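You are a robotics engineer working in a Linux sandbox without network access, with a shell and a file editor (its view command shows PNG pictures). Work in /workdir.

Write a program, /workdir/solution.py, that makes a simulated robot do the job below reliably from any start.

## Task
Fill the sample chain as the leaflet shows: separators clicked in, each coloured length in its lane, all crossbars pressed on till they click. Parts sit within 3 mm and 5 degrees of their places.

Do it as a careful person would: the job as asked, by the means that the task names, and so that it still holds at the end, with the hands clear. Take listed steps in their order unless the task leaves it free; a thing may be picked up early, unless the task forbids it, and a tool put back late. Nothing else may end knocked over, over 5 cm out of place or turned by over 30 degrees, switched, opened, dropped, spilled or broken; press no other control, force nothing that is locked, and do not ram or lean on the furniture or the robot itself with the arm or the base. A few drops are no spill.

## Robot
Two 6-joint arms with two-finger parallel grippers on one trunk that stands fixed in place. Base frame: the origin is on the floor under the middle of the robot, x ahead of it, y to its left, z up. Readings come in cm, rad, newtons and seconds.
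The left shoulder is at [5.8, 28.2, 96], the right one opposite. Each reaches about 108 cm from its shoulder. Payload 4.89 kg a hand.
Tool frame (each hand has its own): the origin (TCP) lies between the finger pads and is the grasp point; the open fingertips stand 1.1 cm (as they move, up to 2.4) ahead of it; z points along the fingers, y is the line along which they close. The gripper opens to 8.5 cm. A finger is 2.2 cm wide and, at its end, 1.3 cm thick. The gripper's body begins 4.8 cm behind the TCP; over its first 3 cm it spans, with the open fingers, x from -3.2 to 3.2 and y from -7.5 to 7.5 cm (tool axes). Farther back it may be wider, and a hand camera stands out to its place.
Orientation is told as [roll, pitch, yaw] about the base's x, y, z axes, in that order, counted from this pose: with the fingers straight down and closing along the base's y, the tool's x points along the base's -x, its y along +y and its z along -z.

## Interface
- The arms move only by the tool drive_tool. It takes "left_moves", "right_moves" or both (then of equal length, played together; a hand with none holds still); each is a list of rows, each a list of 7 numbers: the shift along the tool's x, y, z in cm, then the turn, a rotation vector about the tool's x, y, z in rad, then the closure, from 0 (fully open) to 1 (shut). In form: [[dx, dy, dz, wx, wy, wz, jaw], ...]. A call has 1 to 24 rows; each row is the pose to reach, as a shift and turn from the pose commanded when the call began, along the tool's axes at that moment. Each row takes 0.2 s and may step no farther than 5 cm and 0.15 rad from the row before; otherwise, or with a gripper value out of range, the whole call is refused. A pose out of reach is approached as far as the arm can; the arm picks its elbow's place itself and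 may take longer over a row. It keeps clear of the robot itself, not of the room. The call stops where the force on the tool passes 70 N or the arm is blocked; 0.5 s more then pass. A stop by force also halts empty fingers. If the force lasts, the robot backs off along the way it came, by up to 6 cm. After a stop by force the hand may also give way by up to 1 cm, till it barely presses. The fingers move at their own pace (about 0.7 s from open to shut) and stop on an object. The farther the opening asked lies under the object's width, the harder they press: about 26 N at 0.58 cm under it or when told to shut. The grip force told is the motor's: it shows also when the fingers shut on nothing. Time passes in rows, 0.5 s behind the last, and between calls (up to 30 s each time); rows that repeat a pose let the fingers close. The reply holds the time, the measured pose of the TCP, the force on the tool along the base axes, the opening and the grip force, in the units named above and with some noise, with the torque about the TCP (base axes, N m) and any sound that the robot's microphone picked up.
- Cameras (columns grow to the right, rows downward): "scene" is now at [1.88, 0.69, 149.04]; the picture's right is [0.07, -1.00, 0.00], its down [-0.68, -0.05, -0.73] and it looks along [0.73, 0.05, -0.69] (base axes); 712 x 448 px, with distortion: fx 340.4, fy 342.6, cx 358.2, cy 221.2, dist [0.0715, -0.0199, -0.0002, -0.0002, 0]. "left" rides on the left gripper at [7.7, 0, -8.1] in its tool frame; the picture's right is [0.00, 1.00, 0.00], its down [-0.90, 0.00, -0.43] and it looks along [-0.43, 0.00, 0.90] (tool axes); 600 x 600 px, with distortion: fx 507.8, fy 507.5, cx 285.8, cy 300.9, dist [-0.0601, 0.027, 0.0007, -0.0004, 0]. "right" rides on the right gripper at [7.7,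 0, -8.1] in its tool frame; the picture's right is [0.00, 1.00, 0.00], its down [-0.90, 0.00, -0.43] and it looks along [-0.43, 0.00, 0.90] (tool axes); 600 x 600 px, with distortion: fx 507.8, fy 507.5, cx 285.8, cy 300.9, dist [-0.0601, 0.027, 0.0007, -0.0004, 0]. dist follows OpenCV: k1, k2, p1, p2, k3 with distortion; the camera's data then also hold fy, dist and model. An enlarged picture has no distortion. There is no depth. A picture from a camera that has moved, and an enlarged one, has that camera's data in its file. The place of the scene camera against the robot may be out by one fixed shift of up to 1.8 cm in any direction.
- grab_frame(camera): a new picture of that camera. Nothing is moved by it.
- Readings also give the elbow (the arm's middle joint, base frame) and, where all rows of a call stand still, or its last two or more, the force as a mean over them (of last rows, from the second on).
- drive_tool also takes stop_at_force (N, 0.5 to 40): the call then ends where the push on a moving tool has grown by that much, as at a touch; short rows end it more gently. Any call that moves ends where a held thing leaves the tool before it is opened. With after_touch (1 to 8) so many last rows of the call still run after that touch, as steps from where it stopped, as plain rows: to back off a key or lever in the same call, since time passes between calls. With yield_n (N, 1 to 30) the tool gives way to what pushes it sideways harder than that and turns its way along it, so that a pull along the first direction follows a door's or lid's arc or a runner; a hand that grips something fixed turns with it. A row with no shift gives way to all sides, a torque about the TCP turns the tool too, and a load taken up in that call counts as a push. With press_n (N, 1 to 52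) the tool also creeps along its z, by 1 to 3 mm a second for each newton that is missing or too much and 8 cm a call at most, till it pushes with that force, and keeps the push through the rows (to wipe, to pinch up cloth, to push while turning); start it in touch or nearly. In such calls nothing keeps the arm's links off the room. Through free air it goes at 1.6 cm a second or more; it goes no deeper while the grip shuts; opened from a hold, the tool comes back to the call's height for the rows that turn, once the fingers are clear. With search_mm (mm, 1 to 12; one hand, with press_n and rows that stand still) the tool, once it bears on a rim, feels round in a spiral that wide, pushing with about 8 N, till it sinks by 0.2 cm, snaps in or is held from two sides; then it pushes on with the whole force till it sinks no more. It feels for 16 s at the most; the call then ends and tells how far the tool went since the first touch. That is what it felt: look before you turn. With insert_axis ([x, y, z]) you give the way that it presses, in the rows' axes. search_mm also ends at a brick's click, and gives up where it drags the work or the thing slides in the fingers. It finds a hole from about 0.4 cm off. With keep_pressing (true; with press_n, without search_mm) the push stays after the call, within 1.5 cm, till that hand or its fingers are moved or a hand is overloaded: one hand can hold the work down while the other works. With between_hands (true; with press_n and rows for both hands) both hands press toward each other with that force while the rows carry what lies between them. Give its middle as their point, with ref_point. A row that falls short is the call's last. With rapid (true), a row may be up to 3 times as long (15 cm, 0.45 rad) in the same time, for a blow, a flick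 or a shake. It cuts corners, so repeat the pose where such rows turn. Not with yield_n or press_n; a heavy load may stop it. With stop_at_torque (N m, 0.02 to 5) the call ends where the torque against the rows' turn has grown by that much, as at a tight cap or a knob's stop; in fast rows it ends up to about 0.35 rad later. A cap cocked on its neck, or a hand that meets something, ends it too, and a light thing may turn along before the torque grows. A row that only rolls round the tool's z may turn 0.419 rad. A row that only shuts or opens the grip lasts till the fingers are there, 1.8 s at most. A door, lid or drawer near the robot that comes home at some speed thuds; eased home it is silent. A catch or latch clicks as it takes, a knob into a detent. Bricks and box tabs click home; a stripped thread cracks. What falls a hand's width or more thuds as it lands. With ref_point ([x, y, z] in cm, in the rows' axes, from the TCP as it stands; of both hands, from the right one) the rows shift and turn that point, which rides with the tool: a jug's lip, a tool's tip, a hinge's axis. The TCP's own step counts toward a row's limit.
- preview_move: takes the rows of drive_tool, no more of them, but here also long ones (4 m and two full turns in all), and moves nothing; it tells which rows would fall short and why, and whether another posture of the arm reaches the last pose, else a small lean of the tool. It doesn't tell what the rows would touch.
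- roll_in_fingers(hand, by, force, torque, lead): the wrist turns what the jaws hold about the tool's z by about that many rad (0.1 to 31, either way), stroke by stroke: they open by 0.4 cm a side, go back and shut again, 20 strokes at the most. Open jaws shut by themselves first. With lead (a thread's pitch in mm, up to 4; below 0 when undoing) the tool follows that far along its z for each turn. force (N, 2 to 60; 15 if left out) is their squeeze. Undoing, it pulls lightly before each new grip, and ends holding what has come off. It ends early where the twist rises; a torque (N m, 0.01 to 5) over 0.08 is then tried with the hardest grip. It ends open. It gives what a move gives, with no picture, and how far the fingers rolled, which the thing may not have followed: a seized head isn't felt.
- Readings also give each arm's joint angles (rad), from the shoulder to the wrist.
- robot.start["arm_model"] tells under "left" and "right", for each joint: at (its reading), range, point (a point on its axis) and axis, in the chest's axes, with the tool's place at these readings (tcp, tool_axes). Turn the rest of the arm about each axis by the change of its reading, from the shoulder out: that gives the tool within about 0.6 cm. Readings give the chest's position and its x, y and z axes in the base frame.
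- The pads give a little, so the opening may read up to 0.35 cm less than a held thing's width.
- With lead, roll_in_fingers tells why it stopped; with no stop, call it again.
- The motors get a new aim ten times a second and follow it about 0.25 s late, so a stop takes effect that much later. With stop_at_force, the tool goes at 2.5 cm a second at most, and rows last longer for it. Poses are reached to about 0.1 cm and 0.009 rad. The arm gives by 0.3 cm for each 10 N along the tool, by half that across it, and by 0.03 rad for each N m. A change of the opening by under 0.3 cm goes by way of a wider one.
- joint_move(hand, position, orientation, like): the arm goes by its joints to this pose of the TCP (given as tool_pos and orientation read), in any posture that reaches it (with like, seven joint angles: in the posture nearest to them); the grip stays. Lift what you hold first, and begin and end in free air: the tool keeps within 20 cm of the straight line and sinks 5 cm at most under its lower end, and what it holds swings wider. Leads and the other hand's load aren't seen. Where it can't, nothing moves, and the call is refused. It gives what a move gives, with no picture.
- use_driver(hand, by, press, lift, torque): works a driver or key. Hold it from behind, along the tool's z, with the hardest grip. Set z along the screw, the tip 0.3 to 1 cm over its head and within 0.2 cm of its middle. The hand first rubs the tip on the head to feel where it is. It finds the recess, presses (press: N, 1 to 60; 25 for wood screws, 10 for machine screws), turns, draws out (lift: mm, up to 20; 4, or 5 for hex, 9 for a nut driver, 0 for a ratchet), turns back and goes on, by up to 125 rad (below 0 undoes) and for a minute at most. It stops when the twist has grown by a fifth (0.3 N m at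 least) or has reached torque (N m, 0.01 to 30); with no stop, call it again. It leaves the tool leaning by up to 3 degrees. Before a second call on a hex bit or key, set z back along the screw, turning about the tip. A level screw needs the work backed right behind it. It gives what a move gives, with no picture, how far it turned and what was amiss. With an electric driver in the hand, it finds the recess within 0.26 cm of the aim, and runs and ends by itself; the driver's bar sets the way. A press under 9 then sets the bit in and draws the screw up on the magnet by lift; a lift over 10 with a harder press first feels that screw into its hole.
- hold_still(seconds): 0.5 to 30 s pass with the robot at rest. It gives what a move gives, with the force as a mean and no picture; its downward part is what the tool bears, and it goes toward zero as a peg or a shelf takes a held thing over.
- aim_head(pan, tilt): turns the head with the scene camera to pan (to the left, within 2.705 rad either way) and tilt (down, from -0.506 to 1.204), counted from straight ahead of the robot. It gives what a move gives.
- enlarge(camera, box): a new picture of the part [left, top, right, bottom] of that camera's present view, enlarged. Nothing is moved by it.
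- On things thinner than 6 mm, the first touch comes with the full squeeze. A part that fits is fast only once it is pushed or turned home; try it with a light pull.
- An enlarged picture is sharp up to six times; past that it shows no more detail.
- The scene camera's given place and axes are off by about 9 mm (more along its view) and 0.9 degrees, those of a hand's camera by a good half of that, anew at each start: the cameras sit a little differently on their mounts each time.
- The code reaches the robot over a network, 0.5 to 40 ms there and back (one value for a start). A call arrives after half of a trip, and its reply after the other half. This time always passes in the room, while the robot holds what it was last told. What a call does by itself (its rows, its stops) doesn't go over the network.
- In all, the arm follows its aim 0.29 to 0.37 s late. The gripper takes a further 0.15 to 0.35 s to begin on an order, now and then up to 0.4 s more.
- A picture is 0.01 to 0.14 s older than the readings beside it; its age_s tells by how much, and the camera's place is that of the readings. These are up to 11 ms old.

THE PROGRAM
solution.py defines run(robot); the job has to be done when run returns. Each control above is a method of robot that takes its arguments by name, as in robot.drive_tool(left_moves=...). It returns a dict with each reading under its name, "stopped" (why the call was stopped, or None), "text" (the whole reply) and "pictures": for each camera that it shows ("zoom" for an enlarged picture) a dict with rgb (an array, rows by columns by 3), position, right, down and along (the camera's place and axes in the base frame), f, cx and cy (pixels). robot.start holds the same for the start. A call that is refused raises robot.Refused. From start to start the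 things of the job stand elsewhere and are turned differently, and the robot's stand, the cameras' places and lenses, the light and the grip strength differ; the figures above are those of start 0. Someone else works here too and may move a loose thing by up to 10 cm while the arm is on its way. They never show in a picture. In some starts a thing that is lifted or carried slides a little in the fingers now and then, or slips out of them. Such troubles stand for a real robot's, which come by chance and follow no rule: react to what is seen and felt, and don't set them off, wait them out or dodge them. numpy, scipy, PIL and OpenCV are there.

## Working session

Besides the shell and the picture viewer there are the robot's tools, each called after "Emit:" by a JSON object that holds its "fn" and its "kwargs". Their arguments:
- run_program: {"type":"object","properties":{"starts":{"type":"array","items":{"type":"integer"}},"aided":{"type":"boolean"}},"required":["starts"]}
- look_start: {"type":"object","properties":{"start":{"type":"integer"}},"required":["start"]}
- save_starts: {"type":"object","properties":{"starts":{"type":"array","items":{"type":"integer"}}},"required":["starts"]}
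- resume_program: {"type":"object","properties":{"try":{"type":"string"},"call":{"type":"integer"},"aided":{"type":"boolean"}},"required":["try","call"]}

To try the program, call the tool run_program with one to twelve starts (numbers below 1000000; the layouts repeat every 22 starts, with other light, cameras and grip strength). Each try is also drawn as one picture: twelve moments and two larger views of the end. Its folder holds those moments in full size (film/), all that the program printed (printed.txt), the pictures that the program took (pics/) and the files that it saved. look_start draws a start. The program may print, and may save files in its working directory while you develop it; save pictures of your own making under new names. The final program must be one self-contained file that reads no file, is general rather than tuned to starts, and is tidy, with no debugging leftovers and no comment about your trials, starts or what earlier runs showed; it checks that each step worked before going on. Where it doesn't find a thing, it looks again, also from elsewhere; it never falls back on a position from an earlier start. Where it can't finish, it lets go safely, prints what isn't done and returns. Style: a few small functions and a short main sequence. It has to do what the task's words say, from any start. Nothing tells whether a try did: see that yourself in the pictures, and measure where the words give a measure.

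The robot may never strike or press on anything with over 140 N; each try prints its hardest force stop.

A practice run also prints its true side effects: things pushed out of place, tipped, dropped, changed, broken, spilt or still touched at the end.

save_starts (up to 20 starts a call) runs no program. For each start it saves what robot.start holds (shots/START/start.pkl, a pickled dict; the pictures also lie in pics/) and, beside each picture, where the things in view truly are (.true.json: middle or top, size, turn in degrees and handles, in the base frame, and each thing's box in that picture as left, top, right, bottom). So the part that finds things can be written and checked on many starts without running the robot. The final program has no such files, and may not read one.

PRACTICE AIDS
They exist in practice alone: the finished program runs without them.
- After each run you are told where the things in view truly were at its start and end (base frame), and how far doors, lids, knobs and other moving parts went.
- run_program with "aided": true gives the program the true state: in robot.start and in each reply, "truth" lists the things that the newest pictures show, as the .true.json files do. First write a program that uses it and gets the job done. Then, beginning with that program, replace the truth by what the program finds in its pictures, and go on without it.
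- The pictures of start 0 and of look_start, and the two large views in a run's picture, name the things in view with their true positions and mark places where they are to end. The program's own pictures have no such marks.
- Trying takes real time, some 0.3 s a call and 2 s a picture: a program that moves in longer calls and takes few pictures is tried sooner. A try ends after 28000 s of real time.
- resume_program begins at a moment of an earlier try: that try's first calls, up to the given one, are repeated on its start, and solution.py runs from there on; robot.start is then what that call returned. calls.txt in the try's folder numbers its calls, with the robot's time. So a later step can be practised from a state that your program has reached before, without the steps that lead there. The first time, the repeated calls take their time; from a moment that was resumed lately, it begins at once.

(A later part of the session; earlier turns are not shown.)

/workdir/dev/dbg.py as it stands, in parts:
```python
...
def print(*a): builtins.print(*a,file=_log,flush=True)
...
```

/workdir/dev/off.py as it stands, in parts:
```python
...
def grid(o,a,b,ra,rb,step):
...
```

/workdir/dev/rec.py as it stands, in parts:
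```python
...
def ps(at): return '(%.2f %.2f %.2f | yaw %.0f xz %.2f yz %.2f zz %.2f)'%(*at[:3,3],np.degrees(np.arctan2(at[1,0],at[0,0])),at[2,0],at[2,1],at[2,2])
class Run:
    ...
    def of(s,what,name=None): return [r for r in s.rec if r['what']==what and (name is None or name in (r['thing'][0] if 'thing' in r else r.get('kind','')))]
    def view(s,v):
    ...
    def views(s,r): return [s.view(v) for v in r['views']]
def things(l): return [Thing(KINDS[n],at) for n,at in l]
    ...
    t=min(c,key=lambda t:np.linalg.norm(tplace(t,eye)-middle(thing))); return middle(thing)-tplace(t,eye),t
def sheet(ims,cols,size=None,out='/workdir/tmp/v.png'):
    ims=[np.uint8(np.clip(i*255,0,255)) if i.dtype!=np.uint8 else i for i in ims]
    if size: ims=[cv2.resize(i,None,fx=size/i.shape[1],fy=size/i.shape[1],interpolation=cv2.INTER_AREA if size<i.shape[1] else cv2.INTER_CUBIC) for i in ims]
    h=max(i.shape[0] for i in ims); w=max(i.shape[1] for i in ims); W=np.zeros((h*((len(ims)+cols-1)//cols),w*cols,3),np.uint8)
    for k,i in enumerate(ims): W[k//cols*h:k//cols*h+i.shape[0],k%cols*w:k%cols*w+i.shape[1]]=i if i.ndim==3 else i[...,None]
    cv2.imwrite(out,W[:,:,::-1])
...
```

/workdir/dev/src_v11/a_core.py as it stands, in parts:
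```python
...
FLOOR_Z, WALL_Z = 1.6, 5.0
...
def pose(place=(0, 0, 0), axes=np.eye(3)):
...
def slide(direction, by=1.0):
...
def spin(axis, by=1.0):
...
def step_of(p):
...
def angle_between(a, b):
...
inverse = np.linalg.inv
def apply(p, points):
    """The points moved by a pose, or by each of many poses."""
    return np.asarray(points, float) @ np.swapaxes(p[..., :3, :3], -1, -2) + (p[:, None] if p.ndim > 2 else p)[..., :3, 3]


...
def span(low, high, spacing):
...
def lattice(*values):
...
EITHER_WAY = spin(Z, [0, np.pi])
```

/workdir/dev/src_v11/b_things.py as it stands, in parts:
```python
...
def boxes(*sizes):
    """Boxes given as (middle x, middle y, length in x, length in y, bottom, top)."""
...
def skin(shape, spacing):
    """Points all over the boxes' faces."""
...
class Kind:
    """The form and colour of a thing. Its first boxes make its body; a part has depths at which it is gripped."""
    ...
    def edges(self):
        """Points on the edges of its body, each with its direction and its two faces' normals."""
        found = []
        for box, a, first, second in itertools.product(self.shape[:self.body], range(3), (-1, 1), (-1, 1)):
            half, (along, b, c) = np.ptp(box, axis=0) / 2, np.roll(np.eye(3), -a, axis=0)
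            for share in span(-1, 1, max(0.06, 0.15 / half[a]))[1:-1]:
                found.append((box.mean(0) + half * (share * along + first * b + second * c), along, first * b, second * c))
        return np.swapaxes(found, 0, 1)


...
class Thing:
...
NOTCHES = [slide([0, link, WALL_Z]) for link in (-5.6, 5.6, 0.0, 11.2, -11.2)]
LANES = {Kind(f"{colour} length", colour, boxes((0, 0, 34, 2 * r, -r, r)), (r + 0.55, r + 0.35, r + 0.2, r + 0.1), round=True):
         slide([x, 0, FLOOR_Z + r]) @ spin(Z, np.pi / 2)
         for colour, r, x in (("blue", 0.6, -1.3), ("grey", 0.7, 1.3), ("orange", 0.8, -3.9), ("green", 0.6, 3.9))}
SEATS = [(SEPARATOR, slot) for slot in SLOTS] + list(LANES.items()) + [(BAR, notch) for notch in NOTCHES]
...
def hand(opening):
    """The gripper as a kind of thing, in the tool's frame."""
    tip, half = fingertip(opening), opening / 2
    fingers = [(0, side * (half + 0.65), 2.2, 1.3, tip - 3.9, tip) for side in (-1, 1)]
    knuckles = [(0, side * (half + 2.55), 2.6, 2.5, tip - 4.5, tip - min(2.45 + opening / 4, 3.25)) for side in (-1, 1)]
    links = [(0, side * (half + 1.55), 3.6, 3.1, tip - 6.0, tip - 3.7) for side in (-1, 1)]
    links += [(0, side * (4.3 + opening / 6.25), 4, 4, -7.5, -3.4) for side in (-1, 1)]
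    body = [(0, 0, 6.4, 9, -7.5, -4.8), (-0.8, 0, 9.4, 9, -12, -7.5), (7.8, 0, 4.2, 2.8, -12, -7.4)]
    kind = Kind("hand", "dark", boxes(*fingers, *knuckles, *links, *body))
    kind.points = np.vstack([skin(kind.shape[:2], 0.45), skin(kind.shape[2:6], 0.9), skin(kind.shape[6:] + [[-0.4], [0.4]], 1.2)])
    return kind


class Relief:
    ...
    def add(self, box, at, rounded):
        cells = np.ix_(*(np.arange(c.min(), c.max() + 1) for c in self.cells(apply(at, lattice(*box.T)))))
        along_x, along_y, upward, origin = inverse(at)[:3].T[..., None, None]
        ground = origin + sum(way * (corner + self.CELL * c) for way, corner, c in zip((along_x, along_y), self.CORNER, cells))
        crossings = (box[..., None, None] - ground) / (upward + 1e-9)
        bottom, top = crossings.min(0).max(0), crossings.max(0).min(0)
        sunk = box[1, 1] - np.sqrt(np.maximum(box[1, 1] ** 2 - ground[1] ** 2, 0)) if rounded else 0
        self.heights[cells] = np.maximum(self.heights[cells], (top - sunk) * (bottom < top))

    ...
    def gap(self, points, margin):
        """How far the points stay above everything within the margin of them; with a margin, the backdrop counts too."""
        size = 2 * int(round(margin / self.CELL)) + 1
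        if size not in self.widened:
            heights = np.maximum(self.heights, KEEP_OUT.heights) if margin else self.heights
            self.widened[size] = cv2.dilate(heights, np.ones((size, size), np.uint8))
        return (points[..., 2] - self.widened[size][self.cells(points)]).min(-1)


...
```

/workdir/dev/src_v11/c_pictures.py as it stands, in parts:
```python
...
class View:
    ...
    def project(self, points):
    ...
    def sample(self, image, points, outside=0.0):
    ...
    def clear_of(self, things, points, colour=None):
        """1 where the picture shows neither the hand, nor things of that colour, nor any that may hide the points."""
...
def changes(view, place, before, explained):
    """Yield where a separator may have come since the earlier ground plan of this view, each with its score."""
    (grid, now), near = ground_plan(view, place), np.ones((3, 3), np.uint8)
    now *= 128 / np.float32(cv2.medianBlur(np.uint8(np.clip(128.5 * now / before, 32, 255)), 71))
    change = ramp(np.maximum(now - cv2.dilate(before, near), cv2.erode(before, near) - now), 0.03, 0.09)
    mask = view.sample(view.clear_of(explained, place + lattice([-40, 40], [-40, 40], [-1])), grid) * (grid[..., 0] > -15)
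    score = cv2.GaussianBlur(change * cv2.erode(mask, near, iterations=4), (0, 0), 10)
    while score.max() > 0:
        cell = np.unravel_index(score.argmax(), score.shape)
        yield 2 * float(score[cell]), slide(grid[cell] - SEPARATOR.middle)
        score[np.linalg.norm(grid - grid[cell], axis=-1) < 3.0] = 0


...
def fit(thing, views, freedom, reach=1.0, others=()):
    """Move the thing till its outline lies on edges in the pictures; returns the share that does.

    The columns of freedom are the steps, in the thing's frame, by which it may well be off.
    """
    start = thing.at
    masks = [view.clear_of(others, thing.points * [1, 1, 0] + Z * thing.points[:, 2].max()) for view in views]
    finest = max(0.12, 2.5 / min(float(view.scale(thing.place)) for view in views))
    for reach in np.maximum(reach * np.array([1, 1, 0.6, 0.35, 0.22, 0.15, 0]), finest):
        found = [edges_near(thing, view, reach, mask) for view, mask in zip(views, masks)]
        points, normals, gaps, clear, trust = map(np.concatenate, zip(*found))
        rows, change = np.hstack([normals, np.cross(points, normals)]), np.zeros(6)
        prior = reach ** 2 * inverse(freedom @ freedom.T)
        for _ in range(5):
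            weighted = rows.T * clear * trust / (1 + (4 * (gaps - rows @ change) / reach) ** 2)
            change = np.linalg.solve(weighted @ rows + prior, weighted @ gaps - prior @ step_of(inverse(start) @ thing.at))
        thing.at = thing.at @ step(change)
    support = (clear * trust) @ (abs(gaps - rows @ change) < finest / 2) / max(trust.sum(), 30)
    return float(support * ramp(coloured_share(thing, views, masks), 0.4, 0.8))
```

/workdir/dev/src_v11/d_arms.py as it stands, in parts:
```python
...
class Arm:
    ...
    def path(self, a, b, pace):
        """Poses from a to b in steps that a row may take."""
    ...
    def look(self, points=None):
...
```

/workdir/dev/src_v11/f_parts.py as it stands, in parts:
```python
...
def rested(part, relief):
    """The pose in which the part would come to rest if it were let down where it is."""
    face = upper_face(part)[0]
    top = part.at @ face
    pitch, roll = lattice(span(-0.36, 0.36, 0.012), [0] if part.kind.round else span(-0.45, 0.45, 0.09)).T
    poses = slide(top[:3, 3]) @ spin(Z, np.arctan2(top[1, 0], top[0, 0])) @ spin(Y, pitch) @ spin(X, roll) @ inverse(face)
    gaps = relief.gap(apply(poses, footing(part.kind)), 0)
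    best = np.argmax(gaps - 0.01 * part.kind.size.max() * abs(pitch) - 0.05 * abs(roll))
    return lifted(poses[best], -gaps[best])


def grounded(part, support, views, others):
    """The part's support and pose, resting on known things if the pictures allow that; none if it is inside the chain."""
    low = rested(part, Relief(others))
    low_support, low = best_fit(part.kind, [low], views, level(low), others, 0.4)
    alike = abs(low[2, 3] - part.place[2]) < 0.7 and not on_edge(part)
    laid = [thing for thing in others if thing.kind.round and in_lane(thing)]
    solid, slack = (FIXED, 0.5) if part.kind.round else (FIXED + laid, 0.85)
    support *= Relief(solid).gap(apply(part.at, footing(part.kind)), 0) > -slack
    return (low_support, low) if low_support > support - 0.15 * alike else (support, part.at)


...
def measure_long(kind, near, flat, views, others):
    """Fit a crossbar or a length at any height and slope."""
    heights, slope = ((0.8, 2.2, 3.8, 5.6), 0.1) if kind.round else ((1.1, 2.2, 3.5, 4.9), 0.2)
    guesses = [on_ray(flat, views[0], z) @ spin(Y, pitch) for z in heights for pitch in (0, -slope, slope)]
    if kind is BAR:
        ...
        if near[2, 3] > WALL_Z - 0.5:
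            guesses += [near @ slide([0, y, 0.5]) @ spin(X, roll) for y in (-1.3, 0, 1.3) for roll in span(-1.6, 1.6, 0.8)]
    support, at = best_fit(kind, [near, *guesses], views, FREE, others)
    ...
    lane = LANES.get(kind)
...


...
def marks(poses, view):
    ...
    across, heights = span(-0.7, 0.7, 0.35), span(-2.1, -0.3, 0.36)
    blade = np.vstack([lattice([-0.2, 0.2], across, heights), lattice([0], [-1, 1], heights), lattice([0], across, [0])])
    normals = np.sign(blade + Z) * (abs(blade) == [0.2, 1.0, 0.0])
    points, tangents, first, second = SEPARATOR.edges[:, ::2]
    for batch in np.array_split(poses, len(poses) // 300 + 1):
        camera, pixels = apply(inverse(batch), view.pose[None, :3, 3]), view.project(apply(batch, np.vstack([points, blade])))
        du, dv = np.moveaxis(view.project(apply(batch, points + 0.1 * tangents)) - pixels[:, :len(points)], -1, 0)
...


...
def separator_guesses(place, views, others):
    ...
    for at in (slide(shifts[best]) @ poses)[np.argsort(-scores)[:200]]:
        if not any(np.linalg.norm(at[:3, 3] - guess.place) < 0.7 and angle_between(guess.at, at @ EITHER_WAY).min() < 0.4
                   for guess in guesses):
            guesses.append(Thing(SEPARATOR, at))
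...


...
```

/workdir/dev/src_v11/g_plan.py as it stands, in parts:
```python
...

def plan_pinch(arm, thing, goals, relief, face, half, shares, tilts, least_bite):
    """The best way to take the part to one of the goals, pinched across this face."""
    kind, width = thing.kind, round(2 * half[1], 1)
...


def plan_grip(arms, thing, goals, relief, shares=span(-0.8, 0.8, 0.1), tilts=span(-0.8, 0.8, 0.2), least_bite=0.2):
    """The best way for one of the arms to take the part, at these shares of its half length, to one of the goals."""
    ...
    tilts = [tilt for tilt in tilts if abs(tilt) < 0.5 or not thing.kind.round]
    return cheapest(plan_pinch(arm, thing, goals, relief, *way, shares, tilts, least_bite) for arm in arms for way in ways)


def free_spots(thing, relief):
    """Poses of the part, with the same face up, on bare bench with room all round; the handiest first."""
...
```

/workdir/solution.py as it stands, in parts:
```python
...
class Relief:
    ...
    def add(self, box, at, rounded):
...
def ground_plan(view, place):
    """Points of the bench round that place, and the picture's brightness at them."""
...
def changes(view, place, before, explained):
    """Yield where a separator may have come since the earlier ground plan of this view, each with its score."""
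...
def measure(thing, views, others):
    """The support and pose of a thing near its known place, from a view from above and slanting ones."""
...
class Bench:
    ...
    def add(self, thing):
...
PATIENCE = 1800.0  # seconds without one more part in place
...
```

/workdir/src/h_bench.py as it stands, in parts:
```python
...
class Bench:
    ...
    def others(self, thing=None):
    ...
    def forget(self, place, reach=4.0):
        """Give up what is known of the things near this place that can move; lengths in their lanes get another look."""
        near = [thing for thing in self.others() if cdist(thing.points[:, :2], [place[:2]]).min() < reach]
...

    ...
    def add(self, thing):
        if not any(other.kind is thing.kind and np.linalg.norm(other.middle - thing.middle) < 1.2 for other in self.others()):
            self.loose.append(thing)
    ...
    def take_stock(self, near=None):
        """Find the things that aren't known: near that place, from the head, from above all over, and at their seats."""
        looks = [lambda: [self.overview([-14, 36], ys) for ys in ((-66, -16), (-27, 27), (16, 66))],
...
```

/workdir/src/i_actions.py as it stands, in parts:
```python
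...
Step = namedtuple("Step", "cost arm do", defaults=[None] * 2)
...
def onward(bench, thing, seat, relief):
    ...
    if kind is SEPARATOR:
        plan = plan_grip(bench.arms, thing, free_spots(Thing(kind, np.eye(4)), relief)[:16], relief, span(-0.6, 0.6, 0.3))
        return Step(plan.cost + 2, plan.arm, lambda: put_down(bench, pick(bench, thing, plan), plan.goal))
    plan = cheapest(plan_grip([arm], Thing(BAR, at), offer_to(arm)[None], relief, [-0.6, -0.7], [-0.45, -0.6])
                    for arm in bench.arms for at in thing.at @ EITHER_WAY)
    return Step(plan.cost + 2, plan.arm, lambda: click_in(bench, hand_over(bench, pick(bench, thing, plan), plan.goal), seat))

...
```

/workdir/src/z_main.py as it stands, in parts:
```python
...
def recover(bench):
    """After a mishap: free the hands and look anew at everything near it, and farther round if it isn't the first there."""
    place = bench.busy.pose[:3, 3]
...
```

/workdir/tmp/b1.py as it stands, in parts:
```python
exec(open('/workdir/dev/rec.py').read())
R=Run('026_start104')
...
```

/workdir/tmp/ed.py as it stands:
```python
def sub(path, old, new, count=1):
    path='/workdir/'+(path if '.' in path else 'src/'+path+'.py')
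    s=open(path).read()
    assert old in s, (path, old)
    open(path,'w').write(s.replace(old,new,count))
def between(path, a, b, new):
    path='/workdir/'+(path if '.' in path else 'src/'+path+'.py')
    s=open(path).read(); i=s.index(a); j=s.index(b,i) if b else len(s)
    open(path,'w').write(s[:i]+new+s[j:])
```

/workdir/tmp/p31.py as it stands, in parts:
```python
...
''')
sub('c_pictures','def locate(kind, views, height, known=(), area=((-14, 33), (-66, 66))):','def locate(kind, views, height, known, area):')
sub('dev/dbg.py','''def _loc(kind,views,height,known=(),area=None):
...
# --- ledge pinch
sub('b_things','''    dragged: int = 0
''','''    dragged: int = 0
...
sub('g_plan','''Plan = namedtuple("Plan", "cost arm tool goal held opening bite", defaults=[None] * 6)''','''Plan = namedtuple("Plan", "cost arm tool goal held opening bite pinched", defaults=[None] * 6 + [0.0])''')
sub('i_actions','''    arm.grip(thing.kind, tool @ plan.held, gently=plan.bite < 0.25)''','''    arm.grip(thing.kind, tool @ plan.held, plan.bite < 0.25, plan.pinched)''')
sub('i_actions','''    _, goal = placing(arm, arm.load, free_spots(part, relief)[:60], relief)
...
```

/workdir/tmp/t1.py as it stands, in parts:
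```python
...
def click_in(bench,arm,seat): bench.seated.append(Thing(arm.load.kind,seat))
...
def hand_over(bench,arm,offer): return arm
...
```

```bash
cd /workdir; cat > tmp/e_v12b.py <<'EOF'
import sys; sys.path.insert(0,'/workdir/tmp')
from ed import *
sub('a_core','''    return np.asarray(points, float) @ np.swapaxes(p[..., :3, :3], -1, -2) + (p[:, None] if p.ndim > 2 else p)[..., :3, 3]''',
'''    shift = (p[:, None] if p.ndim > 2 else p)[..., :3, 3]
    return np.asarray(points, float) @ np.swapaxes(p[..., :3, :3], -1, -2) + shift''')
sub('b_things','''                found.append((box.mean(0) + half * (share * along + first * b + second * c), along, first * b, second * c))''',
'''                point = box.mean(0) + half * (share * along + first * b + second * c)
                found.append((point, along, first * b, second * c))''')
sub('b_things','''LANES = {Kind(f"{colour} length", colour, boxes((0, 0, 34, 2 * r, -r, r)), (r + 0.55, r + 0.35, r + 0.2, r + 0.1), round=True):
         slide([x, 0, FLOOR_Z + r]) @ spin(Z, np.pi / 2)
''','''LANES = {Kind(f"{colour} length", colour, boxes((0, 0, 34, 2 * r, -r, r)), (r + 0.55, r + 0.35, r + 0.2, r + 0.1),
              round=True): slide([x, 0, FLOOR_Z + r]) @ spin(Z, np.pi / 2)
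''')
sub('b_things','''skin(kind.shape[2:6], 0.9), skin(kind.shape[6:]''','''skin(kind.shape[2:6], 0.9),
                             skin(kind.shape[6:]''')
sub('b_things','''        ground = origin + sum(way * (corner + self.CELL * c) for way, corner, c in zip((along_x, along_y), self.CORNER, cells))''',
'''        xs, ys = (corner + self.CELL * c for corner, c in zip(self.CORNER, cells))
        ground = origin + (along_x * xs + along_y * ys)''')
sub('b_things','''How far the points stay above everything within the margin of them; with a margin, the backdrop counts too.''','''How far the points stay above all that is within the margin of them; with a margin, the backdrop too.''')
sub('c_pictures','''    mask = view.sample(view.clear_of(explained, place + lattice([-40, 40], [-40, 40], [-1])), grid) * (grid[..., 0] > -15)''',
'''    clear = view.clear_of(explained, place + lattice([-40, 40], [-40, 40], [-1]))
    mask = view.sample(clear, grid) * (grid[..., 0] > -15)''')
sub('c_pictures','''        prior = reach ** 2 * inverse(freedom @ freedom.T)
''','''        prior, so_far = reach ** 2 * inverse(freedom @ freedom.T), step_of(inverse(start) @ thing.at)
''')
sub('c_pictures','''prior @ step_of(inverse(start) @ thing.at))''','''prior @ so_far)''')
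sub('f_parts','''    poses = slide(top[:3, 3]) @ spin(Z, np.arctan2(top[1, 0], top[0, 0])) @ spin(Y, pitch) @ spin(X, roll) @ inverse(face)''',
'''    heading = np.arctan2(top[1, 0], top[0, 0])
    poses = slide(top[:3, 3]) @ spin(Z, heading) @ spin(Y, pitch) @ spin(X, roll) @ inverse(face)''')
sub('f_parts','''The part's support and pose, resting on known things if the pictures allow that; none if it is inside the chain.''','''The part's support and pose, resting on known things if the pictures allow; none if it is inside the chain.''')
sub('f_parts','''spin(X, roll) for y in (-1.3, 0, 1.3) for roll''','''spin(X, roll)
                        for y in (-1.3, 0, 1.3) for roll''')
sub('f_parts','''lattice([0], [-1, 1], heights), lattice([0], across, [0])])''','''lattice([0], [-1, 1], heights),
                       lattice([0], across, [0])])''')
sub('f_parts','''        camera, pixels = apply(inverse(batch), view.pose[None, :3, 3]), view.project(apply(batch, np.vstack([points, blade])))''',
'''        camera = apply(inverse(batch), view.pose[None, :3, 3])
        pixels = view.project(apply(batch, np.vstack([points, blade])))''')
sub('f_parts','''        if not any(np.linalg.norm(at[:3, 3] - guess.place) < 0.7 and angle_between(guess.at, at @ EITHER_WAY).min() < 0.4
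                   for guess in guesses):''','''        if not any(angle_between(guess.at, at @ EITHER_WAY).min() < 0.4
                   for guess in guesses if np.linalg.norm(at[:3, 3] - guess.place) < 0.7):''')
sub('g_plan','''least_bite) for arm in arms for way in ways)''','''least_bite)
                    for arm in arms for way in ways)''')
sub('h_bench','''Give up what is known of the things near this place that can move; lengths in their lanes get another look.''','''Give up what is known of the loose things near this place; lengths in their lanes get another look.''')
sub('h_bench','''        if not any(other.kind is thing.kind and np.linalg.norm(other.middle - thing.middle) < 1.2 for other in self.others()):''',
'''        alike = [other for other in self.others() if other.kind is thing.kind]
        if not any(np.linalg.norm(other.middle - thing.middle) < 1.2 for other in alike):''')
sub('h_bench','''Find the things that aren't known: near that place, from the head, from above all over, and at their seats.''','''Find what isn't known: near that place, from the head, from above all over, and at the empty seats.''')
sub('i_actions','''        plan = plan_grip(bench.arms, thing, free_spots(Thing(kind, np.eye(4)), relief)[:16], relief, span(-0.6, 0.6, 0.3))''',
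'''        standing = free_spots(Thing(kind, np.eye(4)), relief)[:16]
        plan = plan_grip(bench.arms, thing, standing, relief, span(-0.6, 0.6, 0.3))''')
sub('i_actions','''    return Step(plan.cost + 2, plan.arm, lambda: click_in(bench, hand_over(''','''    return Step(plan.cost + 2, plan.arm,
                lambda: click_in(bench, hand_over(''')
sub('z_main','''After a mishap: free the hands and look anew at everything near it, and farther round if it isn't the first there.''','''After a mishap: free the hands and look anew at all near it, and farther round if it isn't the first there.''')
EOF
python3 tmp/e_v12b.py; python3 dev/mk.py clean; awk 'length>120{print FILENAME":"FNR": "$0}' src/*.py; cat tmp/t1.py; grep -n "solution\|src" dev/rec.py; OMP_NUM_THREADS=1 timeout 200 python3 tmp/t1.py 026_start99 2>&1 | tail -8
```

```text
1618 lines
exec(open('/workdir/dev/fake.py').read())
import resource
def state_bench(run,k):
    st=[r for r in pickle.load(open(f'/workdir/runs/{run}/rec.pkl','rb')) if r['what']=='state'][k]
    b=fake(st['cal']['left'][0]); b.loose,b.seated=([Thing(KINDS[n],at,True) for n,at in st[k] if KINDS[n] is not BACKDROP] for k in('loose','seated'))
    for t in b.seated: t.at=min((s for k,s in SEATS if k is t.kind),key=lambda s:abs(s-t.at).sum())
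    return b
LOG=[]
def pick(bench,thing,plan):
    print('  PICK',plan.arm.name,thing.kind.name,ps(thing.at),'cost %.2f open %.1f'%(plan.cost,plan.opening),'toolz',plan.tool[:3,2],'held',plan.held[:3,3],'->',ps(plan.goal))
    bench.loose.remove(thing); plan.arm.load=Thing(thing.kind,plan.held); return plan.arm
def hover(bench,plan): return plan.arm
def lift(bench,arm,thing,plan): return pick(bench,thing,plan)
def put_down(bench,arm,goal): bench.loose.append(Thing(arm.load.kind,goal,True))
def click_in(bench,arm,seat): bench.seated.append(Thing(arm.load.kind,seat))
def lay(bench,arm,goal): bench.loose.append(Thing(arm.load.kind,LANES[arm.load.kind].copy(),True))
def hand_over(bench,arm,offer): return arm
def drag(bench,thing,plan):
    print('  DRAG',plan.arm.name,thing.kind.name,ps(thing.at),'tool',ps(plan.tool),'by',plan.goal[:3,3]-plan.tool[:3,3]); bench.tried.append(plan.tool[:3,3])
    if thing.kind is BAR and on_edge(thing): thing.at=levelled(thing.at)@slide(Z,-.6)@spin(X,np.pi)
    thing.at=slide(plan.goal[:3,3]-plan.tool[:3,3])@thing.at; thing.at=rested(thing,Relief(bench.others(thing)))
def play(b,n=40):
    for k in range(n):
        if not b.empty_seats(): print('DONE'); return
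        t=time.time()
        try: advance(b)
        except Failed as e: print('FAILED',e); return
        if time.time()-t>2: print('     %.1fs'%(time.time()-t))
if __name__=='__main__':
  for run in sys.argv[1:]:
    print('==',run); t=time.time(); play(state_bench(run,0)); print('total %.0fs rss %.0f'%(time.time()-t,resource.getrusage(0).ru_maxrss/1e3))
3:exec(compile(''.join(open(f).read() for f in sorted(glob.glob('/workdir/src/*.py')) if 'z_main' not in f),'src','exec'))
     6.8s
  PICK right crossbar (2.2 -39.5 1.8 | yaw 130 xz 0.11 yz 0.00 zz 0.99) cost 0.25 open 3.4 toolz [ 0.06 -0.07 -1.  ] held [-0.93 -0.    1.9 ] -> (0.0 -5.6 5.0 | yaw 180 xz 0.00 yz 0.00 zz 1.00)
  PICK left crossbar (-9.8 -27.6 1.3 | yaw 92 xz 0.00 yz 0.00 zz 1.00) cost 0.44 open 3.4 toolz [ 0.01 -0.2  -0.98] held [-0.93 -0.    1.9 ] -> (0.0 5.6 5.0 | yaw 180 xz 0.00 yz 0.00 zz 1.00)
  PICK right crossbar (7.7 -30.9 2.4 | yaw 93 xz -0.00 yz 0.00 zz 1.00) cost 0.20 open 3.4 toolz [-0. -0. -1.] held [0.  0.  1.5] -> (0.0 0.0 5.0 | yaw 180 xz 0.00 yz 0.00 zz 1.00)
  PICK right crossbar (26.5 -26.8 1.3 | yaw 37 xz 0.00 yz -0.00 zz 1.00) cost 0.72 open 3.4 toolz [ 0.16  0.12 -0.98] held [-1.42  0.    2.  ] -> (0.0 11.2 5.0 | yaw 0 xz 0.00 yz 0.00 zz 1.00)
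  PICK right crossbar (15.1 -27.9 2.4 | yaw 60 xz 0.00 yz 0.00 zz 1.00) cost 0.89 open 3.4 toolz [ 0.  0. -1.] held [-0.   0.   1.9] -> (0.0 -11.2 5.0 | yaw 0 xz 0.00 yz 0.00 zz 1.00)
DONE
total 49s rss 188
```

```bash
cd /workdir; cat dev/rec.py | head -40
```

```text
# offline access to the records of a dev run
import pickle,glob,json,time,sys,os
exec(compile(''.join(open(f).read() for f in sorted(glob.glob('/workdir/src/*.py')) if 'z_main' not in f),'src','exec'))
np.set_printoptions(precision=2, suppress=True, linewidth=190)
KINDS={k.name:k for k in globals().values() if isinstance(k,Kind)}|{k.name:k for k in LANES}
class E_(Eye):
    def __init__(s,n,c,m,t): s.name,s.chain,s.mount,s.tint=n,c,m,t
def ps(at): return '(%.2f %.2f %.2f | yaw %.0f xz %.2f yz %.2f zz %.2f)'%(*at[:3,3],np.degrees(np.arctan2(at[1,0],at[0,0])),at[2,0],at[2,1],at[2,2])
class Run:
    def __init__(s,name):
        s.name=name; s.dir=f'/workdir/runs/{name}'; s.rec=pickle.load(open(s.dir+'/rec.pkl','rb'))
        calls=[int(l.split()[0]) for l in open(s.dir+'/calls.txt') if 'enlarge' in l]
        files=sorted(glob.glob(s.dir+'/pics/*_zoom.png'),key=lambda f:int(os.path.basename(f).split('_')[0]))
        s.file=dict(zip(calls,files)); s.ok=len(calls)==len(files)
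    def of(s,what,name=None): return [r for r in s.rec if r['what']==what and (name is None or name in (r['thing'][0] if 'thing' in r else r.get('kind','')))]
    def view(s,v):
        f=s.file[v['n']]; d=json.load(open(f[:-3]+'json')); d['rgb']=cv2.imread(f)[:,:,::-1].copy()
        w=View(d,E_(v['name'],v['chain'],v['mount'],v['tint']),[Thing(hand(round(o,1)),at) for at,o in v['own']]); w.rgb=d['rgb']; w.n=v['n']; return w
    def views(s,r): return [s.view(v) for v in r['views']]
def things(l): return [Thing(KINDS[n],at) for n,at in l]
def runs(n): return [Run(os.path.basename(d)) for d in sorted(glob.glob('/workdir/runs/%03d_start*'%n),key=lambda d:int(d.split('start')[1])) if os.path.exists(d+'/rec.pkl')]
def tplace(t,eye): return apply(inverse(eye.chain),t['centre'])*[1,1,0]+Z*(t['centre'][2]-74)
def middle(thing): return apply(thing.at,np.array([thing.kind.shape[:,0].min(0),thing.kind.shape[:,1].max(0)]).mean(0))
def terr(thing,truth,eye):
    key={'rack':'cable rest','tray':'crossbar stand','stand':'separator stand'}.get(thing.kind.name,thing.kind.name.split()[0])
    c=[t for t in truth or [] if (t['name']==key or (thing.kind.round and key in t['name']))]
    if not c: return np.full(3,99.),None
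    t=min(c,key=lambda t:np.linalg.norm(tplace(t,eye)-middle(thing))); return middle(thing)-tplace(t,eye),t
def sheet(ims,cols,size=None,out='/workdir/tmp/v.png'):
    ims=[np.uint8(np.clip(i*255,0,255)) if i.dtype!=np.uint8 else i for i in ims]
    if size: ims=[cv2.resize(i,None,fx=size/i.shape[1],fy=size/i.shape[1],interpolation=cv2.INTER_AREA if size<i.shape[1] else cv2.INTER_CUBIC) for i in ims]
    h=max(i.shape[0] for i in ims); w=max(i.shape[1] for i in ims); W=np.zeros((h*((len(ims)+cols-1)//cols),w*cols,3),np.uint8)
    for k,i in enumerate(ims): W[k//cols*h:k//cols*h+i.shape[0],k%cols*w:k%cols*w+i.shape[1]]=i if i.ndim==3 else i[...,None]
    cv2.imwrite(out,W[:,:,::-1])
def lab(im,t,s=.5):
    im=im.copy(); cv2.putText(im,t,(3,int(26*s)),0,s,(255,0,0),1 if s<.6 else 2); return im
def draw(v,ts,im=None,col=(255,0,255)):
    im=v.rgb.copy() if im is None else im
    for t in ts:
        p,_,_=outline(t.kind,apply(inverse(t.at),v.pose[:3,3]))
```

```bash
cd /workdir; cat > tmp/chk.py <<'EOF'
exec(open('/workdir/dev/rec.py').read())
R=Run('026_start99'); seen=set()
for r in R.of('measure'):
    n=r['thing'][0]
    if n in seen: continue
    seen.add(n); s,at=measure(things([r['thing']])[0],R.views(r),things(r['others']))
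    print(n,'%.2f %.2f'%(s,r['result'][0]),'%.3f'%abs(at-r['result'][1]).max())
R=Run('026_start102')
r=R.of('changes')[0]; d=[x for x in R.of('detail') if np.allclose(x['place'],r['place'])][0]
before=ground_plan(R.views(d)[0],r['place'])[1]
print([(round(s,2),ps(at)) for s,at in itertools.islice(changes(R.views(r)[0],r['place'],before,things(r['others'])),2)])
EOF
OMP_NUM_THREADS=1 timeout 250 python3 tmp/chk.py; grep -m2 -A2 "find separator" runs/026_start102/log.txt | head -4; python3 dev/mk.py clean; cp solution.py dev/clean_v12.py; cp -r src dev/src_v12; df -h /workdir | tail -1; free -m
```

```text
blue length 0.99 0.99 0.000
grey length 0.94 0.94 0.000
orange length 0.97 0.97 0.000
green length 0.97 0.97 0.000
stand 0.79 0.79 0.000
rack 0.71 0.71 0.000
tray 0.64 0.64 0.000
crossbar 0.81 0.81 0.000
[(1.39, '(2.60 8.20 2.80 | yaw 0 xz 0.00 yz 0.00 zz 1.00)'), (0.15, '(-0.40 8.10 2.80 | yaw 0 xz 0.00 yz 0.00 zz 1.00)')]
#194 find separator x1
  candidate 1.39 (2.60 8.20 2.80 | yaw 0 xz 0.00 yz 0.00 zz 1.00)
 #200 measure l separator sup 1.69 (4.10 8.50 1.22 | yaw -170 xz -1.00 yz 0.00 zz -0.05) moved 2.20 11.6s
--
1618 lines
/dev/vda        252G  9.1G   73G  12% /
               total        used        free      shared  buff/cache   available
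Mem:            3987         386        3451          13         398        3600
Swap:              0           0           0
```

```bash
cd /workdir; cat > tmp/chk.py <<'EOF'
exec(open('/workdir/dev/rec.py').read())
R=Run('026_start102')
for r in R.of('measure','separator')[:2]:
    s,at=measure(things([r['thing']])[0],R.views(r),things(r['others']))
    print('%.2f %.2f'%(s,r['result'][0]),'%.3f'%abs(at-r['result'][1]).max())
EOF
OMP_NUM_THREADS=1 timeout 250 python3 tmp/chk.py
cmp solution.py dev/clean_v12.py && echo same
```

```text
1.69 1.69 0.000
1.53 1.53 0.000
same
```

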